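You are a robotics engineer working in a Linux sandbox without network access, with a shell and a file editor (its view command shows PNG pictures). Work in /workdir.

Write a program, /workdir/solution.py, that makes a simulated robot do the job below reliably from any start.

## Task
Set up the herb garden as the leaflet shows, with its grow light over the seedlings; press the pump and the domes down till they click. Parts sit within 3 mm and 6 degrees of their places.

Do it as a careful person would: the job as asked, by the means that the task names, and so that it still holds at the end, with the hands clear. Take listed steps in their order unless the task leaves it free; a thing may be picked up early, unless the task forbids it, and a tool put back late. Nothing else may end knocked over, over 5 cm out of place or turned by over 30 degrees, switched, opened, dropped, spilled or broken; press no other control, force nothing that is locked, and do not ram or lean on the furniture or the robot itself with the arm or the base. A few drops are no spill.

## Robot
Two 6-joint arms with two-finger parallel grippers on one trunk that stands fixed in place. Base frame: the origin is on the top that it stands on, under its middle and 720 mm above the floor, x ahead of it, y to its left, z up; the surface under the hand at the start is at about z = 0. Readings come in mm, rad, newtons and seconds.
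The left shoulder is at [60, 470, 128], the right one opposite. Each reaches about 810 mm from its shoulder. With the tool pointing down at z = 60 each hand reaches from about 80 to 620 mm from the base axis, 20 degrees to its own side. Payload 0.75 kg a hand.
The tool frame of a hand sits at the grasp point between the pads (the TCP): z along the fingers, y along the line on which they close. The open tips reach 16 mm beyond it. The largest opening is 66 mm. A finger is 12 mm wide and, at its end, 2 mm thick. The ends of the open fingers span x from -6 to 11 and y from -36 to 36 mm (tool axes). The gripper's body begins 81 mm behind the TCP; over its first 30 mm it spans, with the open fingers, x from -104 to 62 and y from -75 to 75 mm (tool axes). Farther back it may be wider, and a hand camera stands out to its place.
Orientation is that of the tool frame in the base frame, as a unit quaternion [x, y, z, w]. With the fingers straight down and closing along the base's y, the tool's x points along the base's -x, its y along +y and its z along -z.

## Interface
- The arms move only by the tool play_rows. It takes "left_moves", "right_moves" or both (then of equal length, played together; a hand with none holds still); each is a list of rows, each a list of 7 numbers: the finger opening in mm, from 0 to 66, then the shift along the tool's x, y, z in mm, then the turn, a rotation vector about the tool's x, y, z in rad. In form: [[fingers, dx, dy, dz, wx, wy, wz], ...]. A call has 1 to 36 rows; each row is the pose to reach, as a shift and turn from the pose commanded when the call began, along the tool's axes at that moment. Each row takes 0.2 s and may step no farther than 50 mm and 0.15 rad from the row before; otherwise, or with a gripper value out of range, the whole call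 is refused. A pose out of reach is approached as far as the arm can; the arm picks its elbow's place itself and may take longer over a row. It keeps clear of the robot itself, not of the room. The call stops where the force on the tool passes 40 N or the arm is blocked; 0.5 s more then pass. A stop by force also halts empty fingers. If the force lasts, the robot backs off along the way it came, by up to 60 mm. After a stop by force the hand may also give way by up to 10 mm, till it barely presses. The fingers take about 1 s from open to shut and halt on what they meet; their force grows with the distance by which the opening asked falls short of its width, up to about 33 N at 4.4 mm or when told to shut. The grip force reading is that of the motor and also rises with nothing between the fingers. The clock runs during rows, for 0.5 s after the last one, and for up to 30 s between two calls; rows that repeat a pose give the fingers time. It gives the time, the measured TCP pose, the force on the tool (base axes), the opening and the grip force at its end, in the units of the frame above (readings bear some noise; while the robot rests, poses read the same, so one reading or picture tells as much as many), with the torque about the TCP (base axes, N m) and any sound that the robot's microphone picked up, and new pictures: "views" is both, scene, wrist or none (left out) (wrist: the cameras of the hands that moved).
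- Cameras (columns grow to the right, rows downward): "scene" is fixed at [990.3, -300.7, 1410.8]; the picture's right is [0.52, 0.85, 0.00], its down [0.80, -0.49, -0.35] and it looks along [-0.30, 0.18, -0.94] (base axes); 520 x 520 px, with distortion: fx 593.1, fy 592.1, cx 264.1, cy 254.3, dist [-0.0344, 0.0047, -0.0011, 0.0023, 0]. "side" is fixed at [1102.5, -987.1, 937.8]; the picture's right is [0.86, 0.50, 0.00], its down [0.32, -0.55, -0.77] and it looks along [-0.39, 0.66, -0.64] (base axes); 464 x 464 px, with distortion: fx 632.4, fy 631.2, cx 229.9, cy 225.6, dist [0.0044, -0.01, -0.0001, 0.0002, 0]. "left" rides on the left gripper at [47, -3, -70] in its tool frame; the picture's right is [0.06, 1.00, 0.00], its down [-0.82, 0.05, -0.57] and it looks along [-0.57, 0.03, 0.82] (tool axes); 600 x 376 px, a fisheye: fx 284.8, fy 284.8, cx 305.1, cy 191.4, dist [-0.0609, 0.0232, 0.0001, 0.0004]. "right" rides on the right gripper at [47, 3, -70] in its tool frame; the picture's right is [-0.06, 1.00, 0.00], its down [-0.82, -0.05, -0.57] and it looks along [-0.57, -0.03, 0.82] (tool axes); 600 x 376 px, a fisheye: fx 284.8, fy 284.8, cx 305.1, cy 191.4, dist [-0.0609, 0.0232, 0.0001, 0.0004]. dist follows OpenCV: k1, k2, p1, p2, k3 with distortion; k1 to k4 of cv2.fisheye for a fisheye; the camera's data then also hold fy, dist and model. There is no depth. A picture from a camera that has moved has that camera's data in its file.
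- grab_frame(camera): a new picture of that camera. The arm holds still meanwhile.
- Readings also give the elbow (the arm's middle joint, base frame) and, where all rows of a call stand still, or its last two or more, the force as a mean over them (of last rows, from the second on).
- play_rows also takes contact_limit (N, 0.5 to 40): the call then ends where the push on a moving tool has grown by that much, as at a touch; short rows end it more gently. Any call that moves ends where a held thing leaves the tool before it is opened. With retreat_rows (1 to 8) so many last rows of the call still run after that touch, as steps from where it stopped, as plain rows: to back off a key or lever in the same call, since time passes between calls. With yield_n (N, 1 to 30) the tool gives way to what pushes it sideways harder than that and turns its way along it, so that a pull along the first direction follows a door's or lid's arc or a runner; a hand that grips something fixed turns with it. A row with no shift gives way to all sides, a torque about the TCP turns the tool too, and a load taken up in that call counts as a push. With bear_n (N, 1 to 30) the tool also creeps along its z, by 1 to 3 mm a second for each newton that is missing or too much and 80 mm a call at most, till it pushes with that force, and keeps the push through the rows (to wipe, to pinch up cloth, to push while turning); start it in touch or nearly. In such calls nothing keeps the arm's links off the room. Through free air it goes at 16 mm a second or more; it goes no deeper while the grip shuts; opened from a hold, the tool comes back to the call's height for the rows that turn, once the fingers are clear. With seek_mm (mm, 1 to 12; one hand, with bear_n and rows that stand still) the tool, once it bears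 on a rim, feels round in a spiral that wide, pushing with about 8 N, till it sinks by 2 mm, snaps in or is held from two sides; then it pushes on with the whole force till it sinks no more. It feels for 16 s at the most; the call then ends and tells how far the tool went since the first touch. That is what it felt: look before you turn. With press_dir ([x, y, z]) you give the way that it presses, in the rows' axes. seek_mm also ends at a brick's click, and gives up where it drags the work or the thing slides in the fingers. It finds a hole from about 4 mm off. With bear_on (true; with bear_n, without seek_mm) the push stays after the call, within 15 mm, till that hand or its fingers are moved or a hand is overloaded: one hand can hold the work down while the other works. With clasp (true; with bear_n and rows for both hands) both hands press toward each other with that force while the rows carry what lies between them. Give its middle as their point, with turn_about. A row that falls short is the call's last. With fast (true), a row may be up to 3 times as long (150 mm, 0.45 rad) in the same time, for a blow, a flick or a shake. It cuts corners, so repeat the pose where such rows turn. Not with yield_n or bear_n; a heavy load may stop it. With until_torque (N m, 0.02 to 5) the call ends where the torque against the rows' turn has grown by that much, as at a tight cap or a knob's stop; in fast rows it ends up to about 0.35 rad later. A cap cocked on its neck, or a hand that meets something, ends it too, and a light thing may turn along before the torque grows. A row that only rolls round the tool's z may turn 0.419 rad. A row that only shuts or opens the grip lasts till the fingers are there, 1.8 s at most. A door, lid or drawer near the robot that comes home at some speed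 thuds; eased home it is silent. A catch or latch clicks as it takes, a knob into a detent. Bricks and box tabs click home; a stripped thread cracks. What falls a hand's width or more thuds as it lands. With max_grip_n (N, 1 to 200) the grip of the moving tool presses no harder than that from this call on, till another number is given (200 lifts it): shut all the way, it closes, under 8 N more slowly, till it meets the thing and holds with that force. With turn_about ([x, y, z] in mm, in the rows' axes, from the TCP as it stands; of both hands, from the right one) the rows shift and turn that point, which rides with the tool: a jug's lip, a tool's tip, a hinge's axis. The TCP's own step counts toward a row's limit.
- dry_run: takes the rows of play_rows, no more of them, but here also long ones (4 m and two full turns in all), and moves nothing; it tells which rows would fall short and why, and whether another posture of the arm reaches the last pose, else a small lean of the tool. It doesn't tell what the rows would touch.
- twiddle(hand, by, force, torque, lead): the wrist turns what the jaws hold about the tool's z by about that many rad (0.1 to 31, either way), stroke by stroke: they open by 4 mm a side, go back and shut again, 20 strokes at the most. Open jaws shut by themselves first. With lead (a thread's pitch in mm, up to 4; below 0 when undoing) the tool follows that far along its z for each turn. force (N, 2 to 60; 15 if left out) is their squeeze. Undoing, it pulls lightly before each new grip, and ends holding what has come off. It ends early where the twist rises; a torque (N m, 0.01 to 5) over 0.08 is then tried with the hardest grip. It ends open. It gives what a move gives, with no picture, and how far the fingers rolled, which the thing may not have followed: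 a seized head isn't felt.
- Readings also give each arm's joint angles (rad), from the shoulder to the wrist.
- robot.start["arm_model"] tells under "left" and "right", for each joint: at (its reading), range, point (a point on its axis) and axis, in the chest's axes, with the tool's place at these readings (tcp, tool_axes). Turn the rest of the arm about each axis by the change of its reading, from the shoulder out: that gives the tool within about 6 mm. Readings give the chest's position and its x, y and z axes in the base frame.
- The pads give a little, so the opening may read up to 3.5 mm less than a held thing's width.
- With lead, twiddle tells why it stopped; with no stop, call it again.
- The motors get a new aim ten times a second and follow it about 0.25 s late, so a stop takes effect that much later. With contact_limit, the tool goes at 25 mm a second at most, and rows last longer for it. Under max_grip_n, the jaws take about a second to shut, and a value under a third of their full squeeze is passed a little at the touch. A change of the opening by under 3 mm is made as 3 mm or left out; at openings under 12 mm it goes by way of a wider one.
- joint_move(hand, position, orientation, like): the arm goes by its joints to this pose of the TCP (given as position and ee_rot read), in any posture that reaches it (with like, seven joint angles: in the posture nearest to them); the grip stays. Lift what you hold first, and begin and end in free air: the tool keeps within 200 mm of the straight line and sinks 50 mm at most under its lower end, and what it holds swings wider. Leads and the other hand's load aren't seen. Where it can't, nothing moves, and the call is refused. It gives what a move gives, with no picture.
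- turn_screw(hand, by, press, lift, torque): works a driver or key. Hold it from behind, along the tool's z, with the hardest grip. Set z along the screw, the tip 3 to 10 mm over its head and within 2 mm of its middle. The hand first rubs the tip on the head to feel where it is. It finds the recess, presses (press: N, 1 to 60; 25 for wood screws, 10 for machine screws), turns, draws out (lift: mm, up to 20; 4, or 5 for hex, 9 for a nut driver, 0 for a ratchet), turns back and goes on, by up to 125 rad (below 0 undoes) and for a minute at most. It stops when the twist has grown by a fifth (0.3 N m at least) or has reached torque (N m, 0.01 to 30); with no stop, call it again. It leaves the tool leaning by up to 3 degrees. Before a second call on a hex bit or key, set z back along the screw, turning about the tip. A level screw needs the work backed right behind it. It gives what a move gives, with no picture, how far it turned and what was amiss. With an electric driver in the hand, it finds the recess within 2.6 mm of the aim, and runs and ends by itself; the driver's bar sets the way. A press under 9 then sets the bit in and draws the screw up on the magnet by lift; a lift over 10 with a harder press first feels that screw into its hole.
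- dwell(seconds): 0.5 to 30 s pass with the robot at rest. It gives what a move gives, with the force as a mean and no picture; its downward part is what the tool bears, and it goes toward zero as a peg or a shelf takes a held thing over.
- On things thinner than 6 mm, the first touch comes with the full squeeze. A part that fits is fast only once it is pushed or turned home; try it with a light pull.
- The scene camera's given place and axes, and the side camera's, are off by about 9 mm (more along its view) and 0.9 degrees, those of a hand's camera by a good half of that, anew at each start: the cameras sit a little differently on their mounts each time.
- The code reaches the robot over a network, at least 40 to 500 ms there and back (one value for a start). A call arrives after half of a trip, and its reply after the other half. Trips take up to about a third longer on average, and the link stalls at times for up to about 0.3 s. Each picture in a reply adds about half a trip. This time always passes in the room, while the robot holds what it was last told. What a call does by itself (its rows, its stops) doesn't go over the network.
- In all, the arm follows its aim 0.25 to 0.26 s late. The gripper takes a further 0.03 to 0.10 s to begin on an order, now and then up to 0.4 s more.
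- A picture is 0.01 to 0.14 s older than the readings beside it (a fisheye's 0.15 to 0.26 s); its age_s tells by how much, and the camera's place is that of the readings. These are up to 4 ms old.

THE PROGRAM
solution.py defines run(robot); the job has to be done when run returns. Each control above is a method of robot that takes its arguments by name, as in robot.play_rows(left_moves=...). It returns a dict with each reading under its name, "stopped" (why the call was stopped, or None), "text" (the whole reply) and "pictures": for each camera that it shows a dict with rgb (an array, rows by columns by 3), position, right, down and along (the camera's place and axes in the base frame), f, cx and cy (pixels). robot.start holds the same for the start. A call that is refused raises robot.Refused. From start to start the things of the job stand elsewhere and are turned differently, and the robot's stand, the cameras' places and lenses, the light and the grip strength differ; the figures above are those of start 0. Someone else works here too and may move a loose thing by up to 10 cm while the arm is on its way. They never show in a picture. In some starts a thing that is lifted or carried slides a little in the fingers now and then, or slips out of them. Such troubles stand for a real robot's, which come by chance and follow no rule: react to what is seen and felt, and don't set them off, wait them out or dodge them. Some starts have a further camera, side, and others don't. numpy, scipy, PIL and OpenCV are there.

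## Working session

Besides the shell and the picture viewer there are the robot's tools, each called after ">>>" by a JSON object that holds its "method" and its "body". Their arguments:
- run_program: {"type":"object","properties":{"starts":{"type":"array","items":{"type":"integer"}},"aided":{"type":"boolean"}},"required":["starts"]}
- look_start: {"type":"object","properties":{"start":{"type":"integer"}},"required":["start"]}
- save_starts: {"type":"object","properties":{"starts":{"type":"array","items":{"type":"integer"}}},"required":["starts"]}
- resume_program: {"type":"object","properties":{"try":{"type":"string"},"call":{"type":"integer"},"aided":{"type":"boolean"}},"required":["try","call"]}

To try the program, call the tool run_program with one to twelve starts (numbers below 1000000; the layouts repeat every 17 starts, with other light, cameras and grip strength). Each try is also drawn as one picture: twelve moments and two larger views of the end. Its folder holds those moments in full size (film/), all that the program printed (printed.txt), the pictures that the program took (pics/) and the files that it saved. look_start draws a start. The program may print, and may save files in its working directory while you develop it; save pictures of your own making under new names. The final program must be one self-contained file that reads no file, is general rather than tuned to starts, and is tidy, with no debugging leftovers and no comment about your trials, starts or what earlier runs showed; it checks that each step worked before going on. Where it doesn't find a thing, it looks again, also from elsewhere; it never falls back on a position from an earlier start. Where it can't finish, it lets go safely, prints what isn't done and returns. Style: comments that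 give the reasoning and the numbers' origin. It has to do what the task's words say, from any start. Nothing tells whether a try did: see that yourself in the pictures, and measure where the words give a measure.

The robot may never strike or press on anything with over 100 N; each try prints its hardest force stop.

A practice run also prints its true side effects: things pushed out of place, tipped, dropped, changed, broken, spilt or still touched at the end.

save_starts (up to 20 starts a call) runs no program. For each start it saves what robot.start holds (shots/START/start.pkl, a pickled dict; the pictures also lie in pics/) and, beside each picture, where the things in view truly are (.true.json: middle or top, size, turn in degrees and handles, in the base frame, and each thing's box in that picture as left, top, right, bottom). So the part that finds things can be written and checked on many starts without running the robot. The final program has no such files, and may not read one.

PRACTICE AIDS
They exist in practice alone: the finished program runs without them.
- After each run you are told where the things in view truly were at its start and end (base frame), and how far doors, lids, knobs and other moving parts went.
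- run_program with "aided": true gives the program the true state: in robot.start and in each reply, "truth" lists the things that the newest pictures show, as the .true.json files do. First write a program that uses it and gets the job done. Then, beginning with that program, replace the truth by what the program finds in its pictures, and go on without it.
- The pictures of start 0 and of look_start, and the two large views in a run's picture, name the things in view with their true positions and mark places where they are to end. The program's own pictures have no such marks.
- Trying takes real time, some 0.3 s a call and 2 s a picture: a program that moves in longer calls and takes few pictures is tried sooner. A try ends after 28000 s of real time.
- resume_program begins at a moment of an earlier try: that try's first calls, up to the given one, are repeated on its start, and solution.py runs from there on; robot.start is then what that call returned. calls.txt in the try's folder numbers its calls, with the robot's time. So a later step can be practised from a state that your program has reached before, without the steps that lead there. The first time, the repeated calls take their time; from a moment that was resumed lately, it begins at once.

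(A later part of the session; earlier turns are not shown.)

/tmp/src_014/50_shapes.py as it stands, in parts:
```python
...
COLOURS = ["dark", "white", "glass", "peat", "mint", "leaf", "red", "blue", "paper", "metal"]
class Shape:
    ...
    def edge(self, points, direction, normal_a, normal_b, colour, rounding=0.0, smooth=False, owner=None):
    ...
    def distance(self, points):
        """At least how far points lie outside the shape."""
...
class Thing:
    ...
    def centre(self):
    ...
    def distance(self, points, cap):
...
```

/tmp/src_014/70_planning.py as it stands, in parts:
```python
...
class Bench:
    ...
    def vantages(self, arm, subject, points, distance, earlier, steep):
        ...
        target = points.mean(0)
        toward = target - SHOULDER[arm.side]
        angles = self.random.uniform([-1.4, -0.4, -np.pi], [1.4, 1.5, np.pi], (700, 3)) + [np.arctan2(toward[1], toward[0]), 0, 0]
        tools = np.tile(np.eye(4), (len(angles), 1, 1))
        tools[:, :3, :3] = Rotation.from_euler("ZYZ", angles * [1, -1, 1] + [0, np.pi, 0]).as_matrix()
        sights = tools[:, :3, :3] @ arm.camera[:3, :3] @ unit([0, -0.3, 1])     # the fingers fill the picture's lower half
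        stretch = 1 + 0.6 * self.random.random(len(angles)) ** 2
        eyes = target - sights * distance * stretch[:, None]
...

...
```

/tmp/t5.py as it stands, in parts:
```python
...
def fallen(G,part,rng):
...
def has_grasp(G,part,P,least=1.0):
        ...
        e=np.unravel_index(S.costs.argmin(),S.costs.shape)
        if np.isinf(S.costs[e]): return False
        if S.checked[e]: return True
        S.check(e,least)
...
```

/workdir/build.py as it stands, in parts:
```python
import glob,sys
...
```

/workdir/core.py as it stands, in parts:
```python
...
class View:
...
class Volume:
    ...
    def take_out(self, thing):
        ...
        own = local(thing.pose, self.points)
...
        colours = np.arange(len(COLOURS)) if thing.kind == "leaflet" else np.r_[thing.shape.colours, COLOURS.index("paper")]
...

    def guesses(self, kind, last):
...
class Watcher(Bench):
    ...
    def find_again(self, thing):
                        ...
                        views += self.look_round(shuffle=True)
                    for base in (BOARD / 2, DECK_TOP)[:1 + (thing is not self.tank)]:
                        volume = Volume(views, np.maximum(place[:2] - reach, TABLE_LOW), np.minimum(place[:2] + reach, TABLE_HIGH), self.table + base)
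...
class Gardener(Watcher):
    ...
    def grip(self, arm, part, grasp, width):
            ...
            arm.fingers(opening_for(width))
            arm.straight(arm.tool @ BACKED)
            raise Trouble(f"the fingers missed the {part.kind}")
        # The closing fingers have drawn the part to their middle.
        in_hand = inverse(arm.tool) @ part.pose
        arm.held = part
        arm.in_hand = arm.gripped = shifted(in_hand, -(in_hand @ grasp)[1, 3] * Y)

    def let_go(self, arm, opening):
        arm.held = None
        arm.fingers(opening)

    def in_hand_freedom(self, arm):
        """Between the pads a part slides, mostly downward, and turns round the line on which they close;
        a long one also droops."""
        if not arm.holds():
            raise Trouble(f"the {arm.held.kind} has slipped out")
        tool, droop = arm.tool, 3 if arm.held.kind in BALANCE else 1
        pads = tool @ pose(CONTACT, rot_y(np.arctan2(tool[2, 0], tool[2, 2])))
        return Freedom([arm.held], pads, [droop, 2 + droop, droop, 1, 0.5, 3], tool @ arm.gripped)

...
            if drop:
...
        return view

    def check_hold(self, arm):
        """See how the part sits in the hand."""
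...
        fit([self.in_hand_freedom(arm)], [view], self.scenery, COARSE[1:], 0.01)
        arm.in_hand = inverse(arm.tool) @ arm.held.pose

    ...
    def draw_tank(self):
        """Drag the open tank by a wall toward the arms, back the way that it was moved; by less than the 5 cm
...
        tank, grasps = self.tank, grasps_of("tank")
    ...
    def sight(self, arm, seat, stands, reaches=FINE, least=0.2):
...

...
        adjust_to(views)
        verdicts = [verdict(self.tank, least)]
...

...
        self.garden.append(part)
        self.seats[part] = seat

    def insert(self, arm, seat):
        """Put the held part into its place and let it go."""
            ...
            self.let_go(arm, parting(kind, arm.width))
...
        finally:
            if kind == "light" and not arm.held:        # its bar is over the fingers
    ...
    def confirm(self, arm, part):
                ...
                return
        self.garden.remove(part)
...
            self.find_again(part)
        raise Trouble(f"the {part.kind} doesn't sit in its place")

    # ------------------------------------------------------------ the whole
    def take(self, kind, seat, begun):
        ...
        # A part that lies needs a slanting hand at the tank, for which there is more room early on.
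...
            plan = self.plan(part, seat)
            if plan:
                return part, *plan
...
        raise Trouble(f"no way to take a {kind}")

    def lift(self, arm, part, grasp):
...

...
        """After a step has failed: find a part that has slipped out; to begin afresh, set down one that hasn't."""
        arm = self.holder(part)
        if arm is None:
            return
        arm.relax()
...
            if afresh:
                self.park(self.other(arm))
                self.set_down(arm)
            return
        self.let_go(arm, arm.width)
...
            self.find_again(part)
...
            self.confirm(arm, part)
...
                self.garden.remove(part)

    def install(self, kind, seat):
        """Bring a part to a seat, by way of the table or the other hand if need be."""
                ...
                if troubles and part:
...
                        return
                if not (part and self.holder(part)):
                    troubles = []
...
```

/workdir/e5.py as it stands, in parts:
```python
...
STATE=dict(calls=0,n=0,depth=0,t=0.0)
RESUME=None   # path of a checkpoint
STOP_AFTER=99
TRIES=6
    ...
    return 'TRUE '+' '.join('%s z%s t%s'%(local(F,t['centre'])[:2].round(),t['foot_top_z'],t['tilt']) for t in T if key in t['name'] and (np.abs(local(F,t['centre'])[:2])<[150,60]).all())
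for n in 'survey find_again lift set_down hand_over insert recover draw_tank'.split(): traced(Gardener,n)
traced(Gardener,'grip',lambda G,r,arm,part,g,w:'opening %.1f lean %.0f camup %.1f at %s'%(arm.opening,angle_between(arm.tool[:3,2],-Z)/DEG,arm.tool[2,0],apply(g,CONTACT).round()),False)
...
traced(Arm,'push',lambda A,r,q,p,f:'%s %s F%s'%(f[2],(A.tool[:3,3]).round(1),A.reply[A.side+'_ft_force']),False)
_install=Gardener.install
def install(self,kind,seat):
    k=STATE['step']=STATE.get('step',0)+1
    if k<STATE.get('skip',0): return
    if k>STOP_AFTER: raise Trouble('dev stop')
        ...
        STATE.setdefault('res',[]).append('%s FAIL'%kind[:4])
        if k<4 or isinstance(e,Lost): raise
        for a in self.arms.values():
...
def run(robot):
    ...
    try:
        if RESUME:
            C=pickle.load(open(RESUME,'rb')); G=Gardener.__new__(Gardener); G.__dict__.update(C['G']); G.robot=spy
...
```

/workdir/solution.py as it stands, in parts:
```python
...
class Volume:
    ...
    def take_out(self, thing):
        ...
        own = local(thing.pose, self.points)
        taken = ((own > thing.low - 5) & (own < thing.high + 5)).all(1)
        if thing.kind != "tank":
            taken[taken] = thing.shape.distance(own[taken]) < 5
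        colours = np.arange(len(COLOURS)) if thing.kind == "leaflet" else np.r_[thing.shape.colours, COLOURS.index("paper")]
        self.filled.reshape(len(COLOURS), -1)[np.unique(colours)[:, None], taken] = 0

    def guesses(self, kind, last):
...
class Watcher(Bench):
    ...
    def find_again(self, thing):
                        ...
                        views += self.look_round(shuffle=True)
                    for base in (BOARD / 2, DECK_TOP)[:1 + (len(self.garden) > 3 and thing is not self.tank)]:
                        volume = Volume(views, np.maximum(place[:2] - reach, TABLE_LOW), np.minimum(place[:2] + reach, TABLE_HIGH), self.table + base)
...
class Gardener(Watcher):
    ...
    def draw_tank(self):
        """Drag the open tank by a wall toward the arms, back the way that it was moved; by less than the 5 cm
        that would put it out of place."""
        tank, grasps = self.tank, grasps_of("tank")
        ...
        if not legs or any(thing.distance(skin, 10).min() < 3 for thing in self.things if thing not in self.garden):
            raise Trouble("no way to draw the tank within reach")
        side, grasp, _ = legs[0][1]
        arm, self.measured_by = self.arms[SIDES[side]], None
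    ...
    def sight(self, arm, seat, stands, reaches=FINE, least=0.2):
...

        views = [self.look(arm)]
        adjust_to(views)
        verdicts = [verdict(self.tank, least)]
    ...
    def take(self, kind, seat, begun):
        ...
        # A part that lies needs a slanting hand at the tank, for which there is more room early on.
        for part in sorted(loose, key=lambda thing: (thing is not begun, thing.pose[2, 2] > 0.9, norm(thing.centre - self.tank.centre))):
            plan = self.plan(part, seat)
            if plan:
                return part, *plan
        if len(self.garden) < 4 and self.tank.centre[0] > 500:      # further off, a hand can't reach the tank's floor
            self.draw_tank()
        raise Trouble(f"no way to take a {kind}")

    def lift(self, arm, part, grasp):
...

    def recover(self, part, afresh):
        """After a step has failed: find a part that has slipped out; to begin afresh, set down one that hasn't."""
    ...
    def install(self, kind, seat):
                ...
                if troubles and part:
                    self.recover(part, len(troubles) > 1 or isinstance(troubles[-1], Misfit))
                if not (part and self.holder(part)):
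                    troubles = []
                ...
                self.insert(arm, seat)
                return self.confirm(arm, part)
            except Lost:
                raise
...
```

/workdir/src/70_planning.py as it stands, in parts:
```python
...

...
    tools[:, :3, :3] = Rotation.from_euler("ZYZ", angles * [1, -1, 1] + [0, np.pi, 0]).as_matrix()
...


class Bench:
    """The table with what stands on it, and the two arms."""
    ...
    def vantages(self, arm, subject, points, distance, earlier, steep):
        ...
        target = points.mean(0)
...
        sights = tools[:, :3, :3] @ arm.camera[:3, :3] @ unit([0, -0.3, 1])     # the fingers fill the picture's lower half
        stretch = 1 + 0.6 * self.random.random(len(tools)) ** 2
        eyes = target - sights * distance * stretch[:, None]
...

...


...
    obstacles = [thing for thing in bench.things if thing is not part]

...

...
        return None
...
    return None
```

```bash
cd /workdir && cp -r src /tmp/src_014 && python3 - <<'E'
from ed import *
# --- slide
sub('90','''    def check_hold(self, arm):
        """See how the part sits in the hand."""
        fit([self.in_hand_freedom(arm)], [self.look(arm)], self.scenery, COARSE[1:], 0.01)
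''','''    def own_view(self, arm):
        """A picture from the hand that holds a part. The light can slide further down between the pads than a fit
        seeks, so fits are also begun from lower down; one that the picture bears out clearly better is kept."""
        view, part, outcomes = self.look(arm), arm.held, []
        if part.kind == "light":
            for drop in (0, 5, 10, 15, 20):
                part.pose = shifted(arm.tool @ arm.in_hand, -drop * Z)
                fit([self.in_hand_freedom(arm)], [view], self.scenery, FINE, 0.01)
                outcomes.append((part.support - 0.07 * (drop > 0), drop, part.pose))
            _, drop, frame = max(outcomes, key=lambda outcome: outcome[0])
            if drop:
                arm.in_hand = arm.gripped = inverse(arm.tool) @ frame
            part.pose = arm.tool @ arm.in_hand
        return view

    def check_hold(self, arm):
        """See how the part sits in the hand."""
        view = self.own_view(arm)
        fit([self.in_hand_freedom(arm)], [view], self.scenery, COARSE[1:], 0.01)
''')
sub('90','''        views = [self.look(arm)]
        adjust_to(views)''','''        views = [self.own_view(arm)]
        adjust_to(views)''')
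# --- draw_tank returns bool, nudge
sub('90','''        that would put it out of place."""''','''        that would put it out of place. Tells whether there was a way."""''')
sub('90','''            raise Trouble("no way to draw the tank within reach")
''','''            return False
''')
sub('90','''        arm.straight(arm.tool @ BACKED)
        self.measure_garden(arm)

''','''        arm.straight(arm.tool @ BACKED)
        self.measure_garden(arm)
        return True

    def nudge(self, part):
        """Push a part that no hand can close on toward more room, and look where it has got to."""
        for arm in sorted(self.arms.values(), key=lambda arm: norm(SHOULDER[arm.side] - part.centre)):
            self.measure_garden(arm)
            self.park(self.other(arm))
            self.inspect(arm, part)
            stroke = stroke_for(self, arm.side, part, self.tank)
            if stroke:
                break
        else:
            return
        begin, end = stroke
        arm.fingers(0, max_grip_n=5)
        try:
            self.go(arm, joints_for(arm.side, begin @ BACKED))
            arm.settle(begin @ BACKED, 1.5)
            arm.straight(begin, step=6, free=False)
            arm.straight(end, step=3, free=False)
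            arm.straight(end @ BACKED, free=False)
            part.pose = shifted(part.pose, (end - begin)[:3, 3])
            self.park(arm)
        finally:
            self.measured_by = None
        arm.fingers(OPEN)
        self.find_again(part)

''')
sub('90','''        for part in sorted(loose, key=lambda thing: (thing is not begun, thing.pose[2, 2] > 0.9, norm(thing.centre - self.tank.centre))):
            plan = self.plan(part, seat)
            if plan:
                return part, *plan
        if len(self.garden) < 4 and self.tank.centre[0] > 500:      # further off, a hand can't reach the tank's floor
            self.draw_tank()
        raise Trouble(f"no way to take a {kind}")
''','''        loose.sort(key=lambda thing: (thing is not begun, thing.pose[2, 2] > 0.9, norm(thing.centre - self.tank.centre)))
        for part in loose:
            plan = self.plan(part, seat)
            if plan:
                return part, *plan
        # Beyond x = 500 a hand may not reach the tank's floor.
        if not (len(self.garden) < 4 and self.tank.centre[0] > 500 and self.draw_tank()):
            self.nudge(loose[0])
        raise Trouble(f"no way to take a {kind}")
''')
# --- fell into its place
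sub('90','''            self.garden.append(part)
            self.seats[part] = seat
            part.pose = self.target(kind, seat)
        finally:''','''            self.add_to_garden(part, seat)
        finally:''')
sub('90','''    def insert(self, arm, seat):''','''    def add_to_garden(self, part, seat):
        part.pose = self.target(part.kind, seat)
        self.garden.append(part)
        self.seats[part] = seat

    def insert(self, arm, seat):''')
sub('90','''        self.garden.remove(part)
        raise Trouble(f"the {part.kind} doesn't sit in its place")
''','''        self.garden.remove(part)
        if verdict(part) is False:
            self.find_again(part)
        raise Trouble(f"the {part.kind} doesn't sit in its place")
''')
between('90','    def recover(self, part, afresh):','    def install(self','''    def recover(self, part, seat, afresh):
        """After a step has failed: find a part that has slipped out; to begin afresh, set down one that hasn't."""
        arm = self.holder(part)
        if arm is None:
            return
        arm.relax()
        if arm.holds():
            if afresh:
                self.park(self.other(arm))
                self.set_down(arm)
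            return
        self.let_go(arm, arm.width)
        if norm((part.pose - self.target(part.kind, seat))[:2, 3]) > 20:
            self.find_again(part)
        else:       # it may have fallen into its place; if it has a catch, it is taken again to be pressed home
            self.add_to_garden(part, seat)
            self.confirm(arm, part)
            if part.kind in CLICKS:
                self.garden.remove(part)

''')
sub('90','''                    self.recover(part, len(troubles) > 1 or isinstance(troubles[-1], Misfit))
''','''                    self.recover(part, seat, len(troubles) > 1 or isinstance(troubles[-1], Misfit))
                    if part in self.garden:
                        return
''')
sub('90','''                return self.confirm(arm, part)
''','''                self.confirm(arm, part)
                return
''')
# --- search
sub('65','''        taken = ((own > thing.low - 5) & (own < thing.high + 5)).all(1)
        if thing.kind != "tank":
            taken[taken] = thing.shape.distance(own[taken]) < 5
        colours = np.arange(len(COLOURS)) if thing.kind == "leaflet" else np.r_[thing.shape.colours, COLOURS.index("paper")]
        self.filled.reshape(len(COLOURS), -1)[np.unique(colours)[:, None], taken] = 0
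''','''        filled = self.filled.reshape(len(COLOURS), -1)
        taken = np.flatnonzero(((own > thing.low - 5) & (own < thing.high + 5)).all(1))
        if thing.kind == "tank":        # the space between its walls looks white from all sides
            filled[np.ix_([COLOURS.index("white"), COLOURS.index("paper")], taken)] = 0
        colours = np.arange(len(COLOURS)) if thing.kind == "leaflet" else np.r_[thing.shape.colours, COLOURS.index("paper")]
        filled[np.ix_(np.unique(colours), taken[thing.shape.distance(own[taken]) < 5])] = 0
''')
sub('80','''(BOARD / 2, DECK_TOP)[:1 + (len(self.garden) > 3 and thing is not self.tank)]''','''(BOARD / 2, DECK_TOP)[:1 + (thing is not self.tank)]''')
open('src/70_planning.py','a').write('''

STROKE = 40.0       # how far a fingertip pushes a part that is boxed in


def stroke_for(bench, side, part, tank):
    """The tool's poses at the beginning and the end of a push with shut fingers that gains a part the most room; or None."""
    obstacles = [thing for thing in bench.things if thing is not part]

    def room(points):
        return np.min([thing.distance(points, 90) for thing in obstacles], 0)

    # Fingertips close to the part, each with a way that leads into it and takes it neither into something nor to the table's edge.
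    skin, count = apply(part.pose, part.shape.skin), 40000
    floor = skin[:, 2].min() + 1
    tips = bench.random.choice(skin, count) + bench.random.normal(0, 6, (count, 3))
    tips = tips[(np.abs(part.distance(tips) - 7) < 2.5) & (tips[:, 2] > floor + 5) & (room(tips) > 3)]
    ways = unit(bench.random.normal(0, [1, 1, 0], (len(tips), 3)))
    depths = -np.min([part.distance(tips + travel * ways) for travel in (10, 14, 18, 22)], 0)
    gains = np.array([room(part.centre + travel * ways) for travel in (8, STROKE)]) - room(part.centre[None])
    good = (depths > 1.5) & (gains > [[-1.5], [-4]]).all(0) & (part.centre[0] + STROKE * ways[:, 0] < max(620, part.centre[0]))
    costs = 0.6 * ramp(depths, 6, 1) - gains[1] / STROKE - 0.5 * ways @ unit((part.centre - tank.centre) * [1, 1, 0])
    if not good.any():
        return None
    chosen = bench.random.choice(np.flatnonzero(good), 8000)
    begins = random_tools(bench.random, side, part.centre, len(chosen))
    begins[:, :3, 3] = tips[chosen] - begins[:, :3, :3] @ [CONTACT[0], 0, 14]
    ends = begins.copy()
    ends[:, :3, 3] += STROKE * ways[chosen]
    postures = joints_for(side, np.array([begins @ BACKED, begins, ends, ends @ BACKED]))
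    costs = costs[chosen] + 0.3 * strain(postures).max(0) + np.where(np.ptp(postures, axis=0).max(1) < 0.9, 0, np.inf)
    order = np.argsort(costs)[:np.isfinite(costs).sum()]
    for some in np.array_split(order, len(order) // 100 + 1) if len(order) else ():
        for i in some[bench.gaps(side, postures[1, some], 0, obstacles + [part], floor=floor) > 1]:
            ways_in, way_on = np.linspace(postures[0, i], postures[1, i], 4), [*np.linspace(postures[1, i], postures[2, i], 4), postures[3, i]]
            if min(bench.gaps(side, ways_in, 0, obstacles + [part], floor=floor).min(), bench.gaps(side, way_on, 0, obstacles, floor=floor).min()) > 1:
                return begins[i], ends[i]
    return None
''')
sub('70','''        toward = target - SHOULDER[arm.side]
        angles = self.random.uniform([-1.4, -0.4, -np.pi], [1.4, 1.5, np.pi], (700, 3)) + [np.arctan2(toward[1], toward[0]), 0, 0]
        tools = np.tile(np.eye(4), (len(angles), 1, 1))
        tools[:, :3, :3] = Rotation.from_euler("ZYZ", angles * [1, -1, 1] + [0, np.pi, 0]).as_matrix()
''','''        tools = random_tools(self.random, arm.side, target, 700)
''')
sub('70','self.random.random(len(angles)) ** 2','self.random.random(len(tools)) ** 2')
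sub('70','''class Bench:''','''def random_tools(random, side, target, count):
    """Tool poses, yet to be placed, that lean more or less the way from the shoulder to a target, at any roll."""
    toward = target - SHOULDER[side]
    angles = random.uniform([-1.4, -0.4, -np.pi], [1.4, 1.5, np.pi], (count, 3)) + [np.arctan2(toward[1], toward[0]), 0, 0]
    tools = np.tile(np.eye(4), (count, 1, 1))
    tools[:, :3, :3] = Rotation.from_euler("ZYZ", angles * [1, -1, 1] + [0, np.pi, 0]).as_matrix()
    return tools


class Bench:''')
E
python3 build.py && cat ed.py && grep -n "def distance" -A12 src/50_shapes.py | head -40 && cat > /tmp/t7.py <<'E'
import sys; sys.path.insert(0,'/tmp')
from t5 import *
G=checkpoint('014_start4',6); pot=[t for t in G.things if t.kind=='pot' and t not in G.garden][0]
t0=time.time(); s=stroke_for(G,'left',pot,G.tank); print(time.time()-t0, s and (apply(s[0],[2.5,0,14]).round(),(s[1]-s[0])[:3,3].round(),s[0][:3,2].round(2)),pot.centre.round())
for kind,k in (('float',1),('pump',2),('pot',5),('seedling',8),('dome',11)):
    res={0:[],1:[]}; t0=time.time()
    for run in ('014_start1','014_start10','014_start15'):
        G=checkpoint(run,k); part=[t for t in G.things if t.kind==kind and t not in G.garden][0]
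        for i in range(4):
            P,d=fallen(G,part,rng); part.pose=P; out='-'
            for side in sorted(SIDES,key=lambda s:norm(SHOULDER[s]-part.centre)):
                s=stroke_for(G,side,part,G.tank)
                if s: out='%.0f'%((s[1]-s[0])[:3,3]@d); break
            res[int(d[0]>0)].append(out)
    print(kind,'near',' '.join(res[0]),'| far',' '.join(res[1]),'%.0fs'%(time.time()-t0),flush=True)
E
timeout 560 ./py /tmp/t7.py
```

```text
def sub(f,a,b,n=1):
    import glob
    f=glob.glob('/workdir/src/%s*'%f)[0] if not f.startswith('/') else f
    s=open(f).read(); assert s.count(a)>=1,(f,a); open(f,'w').write(s.replace(a,b) if n==0 else s.replace(a,b,n))
def between(f,a,b,new):
    import glob
    f=glob.glob('/workdir/src/%s*'%f)[0] if not f.startswith('/') else f
    s=open(f).read(); i=s.index(a); j=s.index(b,i) if b else len(s); open(f,'w').write(s[:i]+new+s[j:])
107:    def distance(self, points):
108-        """At least how far points lie outside the shape."""
109-        return np.maximum.reduceat(points @ self.planes[:, :3].T + self.planes[:, 3], self.starts, axis=-1).min(-1)
110-
111-    def crossings(self, eye, points):
112-        """Where the lines from the eye (0) through the points (1) enter each solid; inf for a miss."""
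113-        slope = (points - eye) @ self.planes[:, :3].T + 1e-9
114-        at = -(self.planes[:, :3] @ eye + self.planes[:, 3]) / slope
115-        enter = np.maximum.reduceat(np.where(slope < 0, at, 0), self.starts, axis=1)
116-        leave = np.minimum.reduceat(np.where(slope > 0, at, np.inf), self.starts, axis=1)
117-        return np.where(enter < leave, enter, np.inf)
118-
119-
--
146:    def distance(self, points, cap):
147-        """How far the points lie outside; only distances under the cap are worked out."""
148-        result = np.full(points.shape[:-1], float(cap))
149-        own = local(self.pose, points)
150-        near = ((own > self.low - cap) & (own < self.high + cap)).all(-1)
151-        if near.any():
152-            result[near] = np.minimum(self.shape.distance(own[near]), cap)
153-        return result
154-
155-    def in_sight_lines(self, eye, points):
156-        rays, to_middle = unit(points - eye), self.centre - eye
157-        along = np.maximum(rays @ to_middle, 0)
158-        return to_middle @ to_middle - along ** 2 < self.radius ** 2Traceback (most recent call last):
  File "/tmp/t7.py", line 4, in <module>
    t0=time.time(); s=stroke_for(G,'left',pot,G.tank); print(time.time()-t0, s and (apply(s[0],[2.5,0,14]).round(),(s[1]-s[0])[:3,3].round(),s[0][:3,2].round(2)),pot.centre.round())
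                      ~~~~~~~~~~^^^^^^^^^^^^^^^^^^^^^
  File "/workdir/core.py", line 1611, in stroke_for
    tips = tips[(np.abs(part.distance(tips) - 7) < 2.5) & (tips[:, 2] > floor + 5) & (room(tips) > 3)]
                        ~~~~~~~~~~~~~^^^^^^
TypeError: Thing.distance() missing 1 required positional argument: 'cap'
```

```bash
cd /workdir && python3 - <<'E'
from ed import *
sub('70','part.distance(tips) - 7','part.distance(tips, 20) - 7')
sub('70','part.distance(tips + travel * ways)','part.distance(tips + travel * ways, 20)')
E
python3 build.py && timeout 560 ./py /tmp/t7.py
```

```text
1.4450414180755615 (array([413.,  86.,  42.]), array([-27.,  30.,   0.]), array([ 0.52,  0.26, -0.81])) [394. 102.  25.]
float near 39 24 34 35 40 34 39 | far - - - 19 - 13s
pump near 10 15 25 24 | far - - - - - - - - 21s
pot near 35 36 28 39 39 39 | far 18 - -0 - - 37 13s
seedling near 35 28 36 32 37 33 | far - - 26 25 - - 20s
dome near 28 33 37 35 26 | far 25 - - 0 - 39 - 20s
```

```bash
cd /workdir && python3 - <<'E'
from ed import *
sub('/workdir/e5.py',"'survey find_again lift set_down hand_over insert recover draw_tank'","'survey find_again lift set_down hand_over insert recover draw_tank nudge'")
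sub('/workdir/e5.py',"        if RESUME:","        if RESUME and robot.start['time_s']>5:")
sub('/workdir/e5.py',"_install=Gardener.install","""_follow=Arm.follow
def follow(A,path,free=True):
    a=(A.reading,A.command); _follow(A,path,free)
    with open('moves.pkl','ab') as f: pickle.dump((STATE['calls'],A.side,A.held and A.held.kind,free,len(path),*a,np.asarray(path)[-1]-A.errors[:6],A.reading),f)
Arm.follow=follow
_install=Gardener.install""")
s=open('e5.py').read()
s=s.replace("RESUME=None ","RESUME='/workdir/runs/014_start4/cp6.pkl' ")
s=s.replace("_install=Gardener.install","""SEED=int(re.findall(r'start(\\d+)',os.getcwd())[0]) if 'start' in os.getcwd() else 0
RNG=np.random.default_rng(SEED)
DROPS={int(k):RNG.choice(['wall','wall','wall','top','seat']) for k in RNG.choice([1,2,4,5,6,7,8,9,10,11,12],4,replace=False)}
_f2=Arm.follow
def follow2(A,path,free=True):
    G=STATE.get('G'); how=DROPS.get(STATE.get('step'))
    if how and A.held and G and not G.stop and not STATE.get('skip'):
        P=np.array([local(G.tank.pose,apply(forward(A.side,q)@A.in_hand,A.held.middle)) for q in path]); go=None
        if how=='seat':
            if norm((A.held.pose-G.target(A.held.kind,STATE['seat']))[:3,3]-(MOUTHS[A.held.kind][0]+6)*Z)<9: go=0
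        elif (np.abs(P[-1,:2])<[125,45]).all():
            if how=='wall':
                r=(A.held.high-A.held.low)[:2].max()/2
                to=apply(G.tank.pose,[RNG.uniform(-70,70),np.sign(-G.tank.pose[0,1])*(62+r),60+RNG.uniform(0,40)])
                for up in (0,30,60):
                    try: how2=DROPS.pop(STATE['step'],None); G.go(A,joints_for(A.side,shifted(forward(A.side,path[-1]),to+up*Z-apply(G.tank.pose,P[-1])))); go=0; break
                    except Trouble: pass
                else: G.go(A,path[-1]); return
            else: _f2(A,path,free); go=0
        if go is not None:
            DROPS.pop(STATE['step'],None); L('FORCED DROP',how,A.held); STATE.setdefault('res',[]).append('DROP '+how)
            asked=A.asked; A.fingers(66); A.fingers(asked); raise Stopped('dev drop')
    _f2(A,path,free)
Arm.follow=follow2
_install=Gardener.install""")
s=s.replace("    if k<STATE.get('skip',0): return","    STATE.update(G=self,seat=seat)\n    if k<STATE.get('skip',0): return\n    if STATE.get('skip') and k>6: raise Trouble('dev stop')")
s=s.replace("        if k<4 or isinstance(e,Lost): raise","        L('FAILED',e)\n        if k<4 and not isinstance(e,Lost) or k==3: raise\n        if isinstance(e,Lost): self.things=[t for t in self.things if t is not STATE.get('lost')]")
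s=s.replace("_install=Gardener.install","_fa=Gardener.find_again\ndef fa(G,t):\n    STATE['lost']=t; _fa(G,t)\nGardener.find_again=fa\n_install=Gardener.install")
s=s.replace("STOP_AFTER=99","STOP_AFTER=12")
open('e6.py','w').write(s)
E
python3 build.py e6.py && python3 -c "
import ast;ast.parse(open('/workdir/solution.py').read())" && timeout 500 python3 mock.py 0 5 2>&1 | tail -4
```

```text
0 done in 14 calls 529 pics 179 t 827 cpu 25
5 done in 14 calls 629 pics 201 t 977 cpu 30
```

>>> {"method": "resume_program", "body": {"try": "014_start4", "call": 462, "aided": true}}

```text
start 4: the program ran to its end; ended at 1110 s after 93 calls; force stops 0; side effects: none; picture: runs/015_start4/film.png
truly, at the start (base frame, mm): herb garden tank middle [476.0, 80.0, 43.0], turned 93.0 degrees; level float middle [571.0, -187.0, 61.0], turned 95.0 degrees; garden deck middle [413.0, -370.0, 20.0], turned -83.0 degrees; net pot middle [574.0, -364.0, 36.0], turned 36.0 degrees; basil seedling middle [589.0, 496.0, 46.0], turned -84.0 degrees; net pot middle [430.0, -152.0, 36.0], turned -17.0 degrees; basil seedling middle [293.0, 337.0, 19.0], turned 103.0 degrees; net pot middle [508.0, -122.0, 36.0], turned -79.0 degrees; basil seedling middle [611.0, 411.0, 46.0], turned -142.0 degrees; grow light middle [462.0, 397.0, 17.0], turned 101.0 degrees; water pump middle [579.0, -287.0, 24.0], turned 95.0 degrees; seedling dome middle [477.0, 351.0, 39.0], turned 101.0 degrees; seedling dome middle [419.0, 415.0, 39.0], turned 101.0 degrees; seedling dome middle [449.0, 497.0, 39.0], turned 101.0 degrees; seedling board middle [473.0, 399.0, 4.0], turned 101.0 degrees; herb garden leaflet middle [176.0, -28.0, 133.0], turned 89.0 degrees
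truly, at the end (base frame, mm): herb garden tank middle [476.0, 80.0, 43.0], turned 93.0 degrees; level float middle [502.0, 198.0, 59.0], turned 6.0 degrees; garden deck middle [476.0, 94.0, 87.0], turned 93.0 degrees; net pot middle [476.0, 93.0, 68.0], turned 142.0 degrees; basil seedling middle [589.0, 496.0, 46.0], turned -84.0 degrees; net pot middle [472.0, 164.0, 68.0], turned -142.0 degrees; basil seedling middle [293.0, 337.0, 19.0], turned 103.0 degrees; net pot middle [476.0, 93.0, 93.0], turned 105.0 degrees; basil seedling middle [611.0, 411.0, 46.0], turned -142.0 degrees; grow light middle [462.0, 397.0, 17.0], turned 101.0 degrees; water pump middle [475.0, 94.0, 22.0], turned 93.0 degrees; seedling dome middle [477.0, 351.0, 39.0], turned 101.0 degrees; seedling dome middle [419.0, 415.0, 39.0], turned 101.0 degrees; seedling dome middle [449.0, 497.0, 39.0], turned 101.0 degrees; seedling board middle [473.0, 399.0, 4.0], turned 101.0 degrees; deck board middle [467.0, -246.0, 8.0], turned 95.0 degrees
END Trouble('dev stop')
['pot 1110']
```

```bash
cd /workdir && cut -c1-190 runs/015_start4/log.txt | head -70
```

```text
 462    0 ######## step 6 pot cpu 1
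 462    0 =plan None
 462    0 nudge pot[394.3 102.   25.5]
 468  922  fit#1 [465, 468] tank 0.84[0.8 0.9] d[ 0.7 -0.3 -0.8] r[-0.   0.2  0.2]
 472  933  fit#2 [470, 472] pot 0.86[0.8 1. ] d[-0.6  0.7 -0.7] r[0.  0.1 0. ]
 480  960  find_again pot[356.4 117.2  24.8]
 488  980   search pot [366. 127.  24.] 0.89 up 0.23
 488  980 TROUBLE no way to take a pot; trying again
 488  980 =plan [L [[-5.   0.  50.5] ?] [[343.4 149.7   1.1] None]]
 488  980 lift L pot[365.7 126.8  24.1] [[-5.   0.  50.5] ?]
 493  992   fit#3 [491, 493] pot 0.83[0.8 0.9] d[-0.8 -0.2  0.1] r[ 0.8 -0.5 -0.1]
 495  996   fit#4 [491, 493, 495] pot 0.85[0.8 0.9 0.9] d[-0.2  0.5 -0.1] r[ 0.7 -0.7 -0.4]
 500 1004  =grip opening 53.9 lean 61 camup -0.9 at [ 0. -0. 42.]
 502 1006  fit#5 [502] pot 0.83[0.9] d[-0.2  0.9  1.7] r[-8.7 -2.8 -0.6]
 502 1006 set_down L [343.4 149.7   1.1]
 504 1012  fit#6 [504] pot 0.83[0.9] d[ 0.  -0.1  0.5] r[-0.2  0.  -0. ]
 510 1021  =lower False [ 1.  -0.2 12.9]
 513 1025 =plan [L [[-0.8 -0.8 51.7] ?] None]
 513 1025 lift L pot[344.6 149.2  27.4] [[-0.8 -0.8 51.7] ?]
 517 1038  fit#7 [515, 517] tank 0.91[0.9 1. ] d[ 0.4 -0.2  0.1] r[ 0.  -0.1 -0.1]
 522 1050   fit#8 [520, 522] pot 0.89[1.  0.9] d[-1.8  6.1  1.8] r[-0.2  0.2 -0.2]
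 525 1060   fit#9 [520, 522, 525] pot 0.92[1.  0.9 1. ] d[0.1 0.2 0.2] r[-0.1  0.1 -0.3]
 532 1071  =grip opening 54.2 lean 7 camup -0.1 at [ 0. -0. 42.]
 534 1073  fit#10 [534] pot 0.86[0.9] d[ 0.6 -0.3 -0.9] r[-0.2 -0.2  0. ]
 534 1073 insert L [ 0.  0. 40.]
 536 1080  =watch 1
 537 1080   fit#11 [537] tank 0.87[1.] d[-0.5 -0.4  0.2] r[-0.   0.  -0.1] | pot 0.81[0.9] d[-0.1  0.  -0.2] r[0.1 0.1 0. ]
 538 1080   fit#12 [538] tank 0.90[1.] d[ 0. -0.  0.] r[-0. -0. -0.]
 538 1080   fit#13 [537, 538] tank 0.93[1. 1.] d[ 0.   0.  -0.1] r[ 0. -0.  0.] | pot 0.87[0.9 0.9] d[-0.1  0.1  0.2] r[0.2 0.1 0. ]
 538 1080  =sight off [ 0.2  1.5 94.9] tilt [-0.4  0.4  0.1] w 53.5 slip [ 0.5 -0.1 -0.9]
 540 1083   fit#14 [540] tank 0.87[1.] d[-0.  -0.2  0.5] r[-0.   0.  -0.1] | pot 0.83[0.9] d[ 0.4 -0.3 -0.3] r[-0.4 -0.6  0. ]
 541 1083   fit#15 [541] tank 0.90[1.] d[ 0. -0. -0.] r[-0. -0. -0.]
 541 1083   fit#16 [540, 541] tank 0.94[1. 1.] d[-0. -0. -0.] r[0. 0. 0.] | pot 0.86[0.9 0.9] d[-0.1  0.1  0.1] r[-0.   0.1 -0. ]
 541 1083  =sight off [-0.3 -1.2 43.7] tilt [-0.   0.2  0.2] w 53.5 slip [ 1.  -0.6 -1.1]
 547 1093  =lower False [ 1.5 -0.8 13.4]
 555 1110 fit#17 [553, 555] tank 0.70[0.9 0.7] d[ 0.1  0.5 -0. ] r[0. 0. 0.] | pot 0.51[0.6 0.9] d[ 0.4 -0.3 -0.3] r[ 0.7  0.7 -0. ]
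 555 1110 =sits True off [-0.4  0.1 -0.2] tilt [ 0.7 -0.7 -0. ] TRUE [-1. -1.] z[40.0, 95.0] t0 [70.  0.] z[40.0, 95.0] t0 [-1. -1.] z[65.0, 121.0] t1
Traceback (most recent call last):
  File "solution.py", line 2589, in run
    G.work(); G.withdraw(); print('DONE',G.undone())
    ~~~~~~^^
  File "solution.py", line 2372, in work
    self.install(kind, pose(x * X + LEVEL[kind] * Z))
    ~~~~~~~~~~~~^^^^^^^^^^^^^^^^^^^^^^^^^^^^^^^^^^^^^
  File "solution.py", line 2553, in install
    if STATE.get('skip') and k>6: raise Trouble('dev stop')
                                  ^^^^^^^^^^^^^^^^^^^^^^^^^
<run_path>.Trouble: dev stop

 555 1110 cpu 14.435610156
```

>>> {"method": "run_program", "body": {"starts": [102,105,108,110,113,116], "aided": true}}

```text
start 102: the program ran to its end; ended at 1523 s after 706 calls; force stops 0; side effects: none; picture: runs/016_start102/film.png
truly, at the start (base frame, mm): herb garden tank middle [465.0, -40.0, 43.0], turned 94.0 degrees; level float middle [570.0, -290.0, 61.0], turned 90.0 degrees; garden deck middle [387.0, -341.0, 26.0], turned 90.0 degrees; net pot middle [498.0, -330.0, 36.0], turned -78.0 degrees; basil seedling middle [647.0, 292.0, 19.0], turned -87.0 degrees; net pot middle [633.0, -505.0, 23.0], turned -127.0 degrees; basil seedling middle [543.0, 308.0, 46.0], turned 89.0 degrees; net pot middle [495.0, -522.0, 23.0], turned 164.0 degrees; basil seedling middle [626.0, 424.0, 38.0], turned -1.0 degrees; grow light middle [456.0, 287.0, 17.0], turned 89.0 degrees; water pump middle [576.0, -405.0, 24.0], turned 178.0 degrees; seedling dome middle [461.0, 240.0, 39.0], turned 89.0 degrees; seedling dome middle [612.0, 142.0, 35.0], turned -75.0 degrees; seedling dome middle [465.0,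 388.0, 39.0], turned 89.0 degrees; herb garden leaflet middle [157.0, -96.0, 133.0], turned 91.0 degrees; deck board middle [462.0, -341.0, 8.0], turned 90.0 degrees
truly, at the end (base frame, mm): herb garden tank middle [470.0, -37.0, 43.0], turned 92.0 degrees; level float middle [499.0, 81.0, 59.0], turned 78.0 degrees; garden deck middle [469.0, -23.0, 87.0], turned 92.0 degrees; net pot middle [471.0, -91.0, 68.0], turned -50.0 degrees; basil seedling middle [472.0, -91.0, 82.0], turned 64.0 degrees; net pot middle [471.0, -22.0, 68.0], turned -46.0 degrees; basil seedling middle [470.0, -23.0, 82.0], turned -5.0 degrees; net pot middle [466.0, 46.0, 68.0], turned -40.0 degrees; basil seedling middle [467.0, 45.0, 82.0], turned -45.0 degrees; grow light middle [456.0, 287.0, 17.0], turned 89.0 degrees; water pump middle [469.0, -23.0, 22.0], turned -88.0 degrees; seedling dome middle [471.0, -22.0, 114.0], turned 168.0 degrees; seedling dome middle [471.0, -91.0, 114.0], turned -54.0 degrees; seedling dome middle [466.0, 46.0, 114.0], turned 32.0 degrees; seedling board middle [467.0, 287.0, 4.0], turned 89.0 degrees; deck board middle [462.0, -341.0, 8.0], turned 90.0 degrees
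END Trouble('dev stop')
['floa 111', 'DROP wall', 'pump 220', 'deck 144', 'pot 88', 'DROP top', 'pot 59', 'pot 75', 'DROP top', 'seed 128', 'DROP wall', 'seed 158', 'seed 80', 'dome 95', 'dome 98', 'dome 95']

start 105: the program ran to its end; ended at 2318 s after 1141 calls; force stops 1, the hardest at 48 N; side effects: hg plug1 broken; picture: runs/016_start105/film.png
truly, at the start (base frame, mm): herb garden tank middle [486.0, 102.0, 43.0], turned 98.0 degrees; level float middle [596.0, -182.0, 61.0], turned 87.0 degrees; garden deck middle [411.0, -224.0, 26.0], turned 87.0 degrees; net pot middle [605.0, -360.0, 36.0], turned -49.0 degrees; basil seedling middle [645.0, 325.0, 19.0], turned -90.0 degrees; net pot middle [517.0, -304.0, 36.0], turned 41.0 degrees; basil seedling middle [546.0, 429.0, 46.0], turned 88.0 degrees; net pot middle [586.0, -127.0, 36.0], turned -172.0 degrees; basil seedling middle [599.0, 393.0, 46.0], turned 180.0 degrees; grow light middle [460.0, 409.0, 17.0], turned 88.0 degrees; water pump middle [507.0, -177.0, 24.0], turned 111.0 degrees; seedling dome middle [464.0, 362.0, 39.0], turned 88.0 degrees; seedling dome middle [422.0, 437.0, 39.0], turned 88.0 degrees; seedling dome middle [469.0, 510.0, 39.0], turned 88.0 degrees; herb garden leaflet middle [163.0, 5.0, 133.0], turned 91.0 degrees; seedling board middle [471.0, 409.0, 4.0], turned 88.0 degrees
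truly, at the end (base frame, mm): herb garden tank middle [401.0, 12.0, 43.0], turned 144.0 degrees; level float middle [326.0, 107.0, 59.0], turned -153.0 degrees; garden deck middle [390.0, 20.0, 87.0], turned 145.0 degrees; net pot middle [391.0, 19.0, 68.0], turned -54.0 degrees; basil seedling middle [445.0, -19.0, 82.0], turned 58.0 degrees; net pot middle [333.0, 58.0, 68.0], turned 109.0 degrees; basil seedling middle [358.0, 93.0, 102.0], turned -46.0 degrees; net pot middle [445.0, -20.0, 68.0], turned 109.0 degrees; basil seedling middle [393.0, 19.0, 82.0], turned 144.0 degrees; grow light middle [434.0, 397.0, 17.0], turned 78.0 degrees; water pump middle [390.0, 21.0, 22.0], turned 144.0 degrees; seedling dome middle [445.0, -20.0, 114.0], turned -97.0 degrees; seedling dome middle [285.0, -7.0, 24.0], turned 78.0 degrees; seedling dome middle [470.0, 510.0, 39.0], turned 132.0 degrees; seedling board middle [471.0, 409.0, 4.0], turned 88.0 degrees; herb garden leaflet middle [142.0, 6.0, 133.0], turned 90.0 degrees
END Trouble('dev stop')
['floa 153', 'pump 134', 'deck 166', 'DROP wall', 'pot 254', 'pot 85', 'pot 164', 'DROP wall', 'seed 377', 'seed 111', 'seed 69', 'dome 84', 'DROP wall', 'dome FAIL', 'DROP wall', 'dome FAIL']

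start 108: the program ran to its end; ended at 1776 s after 979 calls; force stops 0; side effects: none; picture: runs/016_start108/film.png
truly, at the start (base frame, mm): herb garden tank middle [497.0, -10.0, 43.0], turned 78.0 degrees; level float middle [586.0, -313.0, 61.0], turned 98.0 degrees; garden deck middle [411.0, -388.0, 26.0], turned 98.0 degrees; net pot middle [586.0, -174.0, 23.0], turned -138.0 degrees; basil seedling middle [608.0, 256.0, 46.0], turned 123.0 degrees; net pot middle [521.0, -372.0, 36.0], turned 98.0 degrees; basil seedling middle [652.0, 306.0, 19.0], turned 94.0 degrees; net pot middle [509.0, -285.0, 36.0], turned 98.0 degrees; basil seedling middle [632.0, 430.0, 38.0], turned 94.0 degrees; grow light middle [463.0, 296.0, 17.0], turned 87.0 degrees; water pump middle [625.0, -378.0, 24.0], turned 135.0 degrees; seedling dome middle [466.0, 248.0, 39.0], turned 87.0 degrees; seedling dome middle [426.0, 324.0, 39.0], turned 87.0 degrees; seedling dome middle [475.0, 396.0, 39.0], turned 87.0 degrees; deck board middle [486.0, -377.0, 8.0], turned 98.0 degrees
truly, at the end (base frame, mm): herb garden tank middle [497.0, -9.0, 43.0], turned 78.0 degrees; level float middle [552.0, 99.0, 59.0], turned -167.0 degrees; garden deck middle [501.0, 6.0, 87.0], turned 78.0 degrees; net pot middle [515.0, 73.0, 68.0], turned 73.0 degrees; basil seedling middle [502.0, 4.0, 82.0], turned 157.0 degrees; net pot middle [487.0, -61.0, 68.0], turned 56.0 degrees; basil seedling middle [487.0, -62.0, 82.0], turned 138.0 degrees; net pot middle [501.0, 5.0, 68.0], turned 131.0 degrees; basil seedling middle [514.0, 74.0, 82.0], turned 26.0 degrees; grow light middle [463.0, 296.0, 17.0], turned 87.0 degrees; water pump middle [499.0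, 5.0, 22.0], turned 78.0 degrees; seedling dome middle [487.0, -61.0, 114.0], turned 150.0 degrees; seedling dome middle [501.0, 5.0, 114.0], turned -116.0 degrees; seedling dome middle [515.0, 73.0, 114.0], turned -77.0 degrees; deck board middle [486.0, -377.0, 8.0], turned 98.0 degrees; seedling board middle [474.0, 295.0, 4.0], turned 87.0 degrees
END Trouble('dev stop')
['DROP seat', 'floa FAIL', 'pump 145', 'deck 141', 'pot 124', 'pot 116', 'pot 77', 'seed 76', 'DROP wall', 'seed 130', 'DROP wall', 'seed 121', 'dome 79', 'DROP seat', 'dome 148', 'dome 141']

start 110: the program ran to its end; ended at 2097 s after 917 calls; force stops 0; side effects: none; picture: runs/016_start110/film.png
truly, at the start (base frame, mm): herb garden tank middle [469.0, 93.0, 43.0], turned 94.0 degrees; level float middle [573.0, -192.0, 61.0], turned 89.0 degrees; garden deck middle [330.0, -286.0, 23.0], turned -75.0 degrees; net pot middle [570.0, -429.0, 23.0], turned 4.0 degrees; basil seedling middle [646.0, 249.0, 19.0], turned 61.0 degrees; net pot middle [492.0, -216.0, 36.0], turned -91.0 degrees; basil seedling middle [660.0, 435.0, 19.0], turned 91.0 degrees; net pot middle [553.0, -54.0, 23.0], turned 39.0 degrees; basil seedling middle [652.0, 355.0, 19.0], turned -105.0 degrees; grow light middle [464.0, 390.0, 17.0], turned 90.0 degrees; water pump middle [490.0, -302.0, 24.0], turned -57.0 degrees; seedling dome middle [470.0, 342.0, 39.0], turned 90.0 degrees; seedling dome middle [425.0, 416.0, 39.0], turned 90.0 degrees; seedling dome middle [470.0, 490.0, 39.0], turned 90.0 degrees; herb garden leaflet middle [169.0, 108.0, 133.0], turned 92.0 degrees; seedling board middle [475.0, 390.0, 4.0], turned 90.0 degrees
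truly, at the end (base frame, mm): herb garden tank middle [474.0, 92.0, 43.0], turned 96.0 degrees; level float middle [494.0, 212.0, 59.0], turned -173.0 degrees; garden deck middle [472.0, 108.0, 87.0], turned 96.0 degrees; net pot middle [471.0, 107.0, 68.0], turned 154.0 degrees; basil seedling middle [477.0, 41.0, 82.0], turned -120.0 degrees; net pot middle [478.0, 40.0, 68.0], turned -42.0 degrees; basil seedling middle [464.0, 175.0, 82.0], turned -39.0 degrees; net pot middle [464.0, 176.0, 68.0], turned 73.0 degrees; basil seedling middle [471.0, 106.0, 82.0], turned 26.0 degrees; grow light middle [438.0, 405.0, 17.0], turned 90.0 degrees; water pump middle [473.0, 106.0, 22.0], turned -84.0 degrees; seedling dome middle [478.0, 40.0, 114.0], turned 167.0 degrees; seedling dome middle [471.0, 107.0, 114.0], turned 67.0 degrees; seedling dome middle [464.0, 176.0, 114.0], turned -8.0 degrees; seedling board middle [475.0, 390.0, 4.0], turned 90.0 degrees; herb garden leaflet middle [154.0, 104.0, 133.0], turned 90.0 degrees
END Trouble('dev stop')
['floa 169', 'pump 149', 'deck 176', 'pot 150', 'pot 97', 'DROP wall', 'pot 151', 'DROP wall', 'seed 253', 'DROP wall', 'seed 232', 'seed 96', 'DROP wall', 'dome 202', 'dome 154', 'dome 91']

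start 113: the program ran to its end; ended at 2177 s after 1096 calls; force stops 0; side effects: none; picture: runs/016_start113/film.png
truly, at the start (base frame, mm): herb garden tank middle [500.0, 18.0, 43.0], turned 96.0 degrees; level float middle [575.0, -248.0, 61.0], turned 102.0 degrees; garden deck middle [406.0, -335.0, 26.0], turned 102.0 degrees; net pot middle [638.0, -476.0, 23.0], turned -123.0 degrees; basil seedling middle [632.0, 247.0, 38.0], turned 121.0 degrees; net pot middle [562.0, -329.0, 36.0], turned 176.0 degrees; basil seedling middle [543.0, 333.0, 46.0], turned 90.0 degrees; net pot middle [492.0, -232.0, 36.0], turned -118.0 degrees; basil seedling middle [543.0, 405.0, 46.0], turned 90.0 degrees; grow light middle [457.0, 311.0, 17.0], turned 90.0 degrees; water pump middle [562.0, -186.0, 24.0], turned -49.0 degrees; seedling dome middle [623.0, 374.0, 36.0], turned 42.0 degrees; seedling dome middle [418.0, 337.0, 39.0], turned 90.0 degrees; seedling dome middle [463.0, 411.0, 39.0], turned 90.0 degrees; herb garden leaflet middle [163.0, 63.0, 133.0], turned 92.0 degrees; seedling board middle [468.0, 311.0, 4.0], turned 90.0 degrees
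truly, at the end (base frame, mm): herb garden tank middle [511.0, 19.0, 43.0], turned 96.0 degrees; level float middle [493.0, 142.0, 50.0], turned 150.0 degrees; garden deck middle [509.0, 34.0, 87.0], turned 96.0 degrees; net pot middle [503.0, 100.0, 68.0], turned 159.0 degrees; basil seedling middle [515.0, -35.0, 82.0], turned 66.0 degrees; net pot middle [516.0, -34.0, 68.0], turned -159.0 degrees; basil seedling middle [509.0, 33.0, 82.0], turned -27.0 degrees; net pot middle [508.0, 34.0, 68.0], turned -9.0 degrees; basil seedling middle [503.0, 99.0, 82.0], turned 65.0 degrees; grow light middle [457.0, 311.0, 17.0], turned 90.0 degrees; water pump middle [509.0, 33.0, 22.0], turned -84.0 degrees; seedling dome middle [508.0, 34.0, 114.0], turned 3.0 degrees; seedling dome middle [516.0, -34.0, 114.0], turned -142.0 degrees; seedling dome middle [503.0, 100.0, 114.0], turned 59.0 degrees; seedling board middle [468.0, 311.0, 4.0], turned 90.0 degrees; herb garden leaflet middle [163.0, 63.0, 133.0], turned 92.0 degrees
END Trouble('dev stop')
['DROP top', 'floa FAIL', 'DROP wall', 'pump 318', 'deck 604', 'DROP wall', 'pot 175', 'pot 80', 'pot 60', 'seed 85', 'seed 77', 'DROP top', 'seed 46', 'dome 90', 'dome 81', 'dome 85']

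start 116: the program ran to its end; ended at 1743 s after 940 calls; force stops 0; side effects: none; picture: runs/016_start116/film.png
truly, at the start (base frame, mm): herb garden tank middle [492.0, 68.0, 43.0], turned 92.0 degrees; level float middle [567.0, -209.0, 61.0], turned 95.0 degrees; garden deck middle [322.0, -316.0, 23.0], turned 163.0 degrees; net pot middle [582.0, -369.0, 36.0], turned 34.0 degrees; basil seedling middle [613.0, 279.0, 46.0], turned -146.0 degrees; net pot middle [571.0, -76.0, 23.0], turned -169.0 degrees; basil seedling middle [550.0, 412.0, 46.0], turned 90.0 degrees; net pot middle [474.0, -137.0, 36.0], turned -169.0 degrees; basil seedling middle [550.0, 484.0, 46.0], turned 90.0 degrees; grow light middle [464.0, 389.0, 17.0], turned 90.0 degrees; water pump middle [619.0, -209.0, 20.0], turned 169.0 degrees; seedling dome middle [470.0, 342.0, 39.0], turned 90.0 degrees; seedling dome middle [425.0, 416.0, 39.0], turned 90.0 degrees; seedling dome middle [633.0, 473.0, 35.0], turned 180.0 degrees; seedling board middle [475.0, 390.0, 4.0], turned 90.0 degrees; herb garden leaflet middle [186.0, 20.0, 133.0], turned 90.0 degrees
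truly, at the end (base frame, mm): herb garden tank middle [501.0, 65.0, 43.0], turned 95.0 degrees; level float middle [523.0, 184.0, 59.0], turned 114.0 degrees; garden deck middle [500.0, 79.0, 87.0], turned 95.0 degrees; net pot middle [507.0, 12.0, 68.0], turned 66.0 degrees; basil seedling middle [507.0, 12.0, 82.0], turned -62.0 degrees; net pot middle [495.0, 146.0, 68.0], turned -168.0 degrees; basil seedling middle [500.0, 78.0, 82.0], turned 60.0 degrees; net pot middle [500.0, 79.0, 68.0], turned 121.0 degrees; basil seedling middle [496.0, 146.0, 82.0], turned 48.0 degrees; grow light middle [465.0, 389.0, 17.0], turned 90.0 degrees; water pump middle [500.0, 79.0, 22.0], turned -85.0 degrees; seedling dome middle [507.0, 12.0, 114.0], turned 33.0 degrees; seedling dome middle [500.0, 79.0, 114.0], turned 73.0 degrees; seedling dome middle [495.0, 146.0, 114.0], turned 141.0 degrees; seedling board middle [476.0, 390.0, 4.0], turned 90.0 degrees; deck board middle [464.0, -267.0, 8.0], turned 95.0 degrees
END Trouble('dev stop')
['floa 144', 'DROP wall', 'pump 251', 'deck 130', 'pot 133', 'pot 75', 'pot 70', 'DROP wall', 'seed 246', 'seed 69', 'seed 63', 'DROP wall', 'dome 195', 'DROP seat', 'dome 150', 'dome 73']
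```

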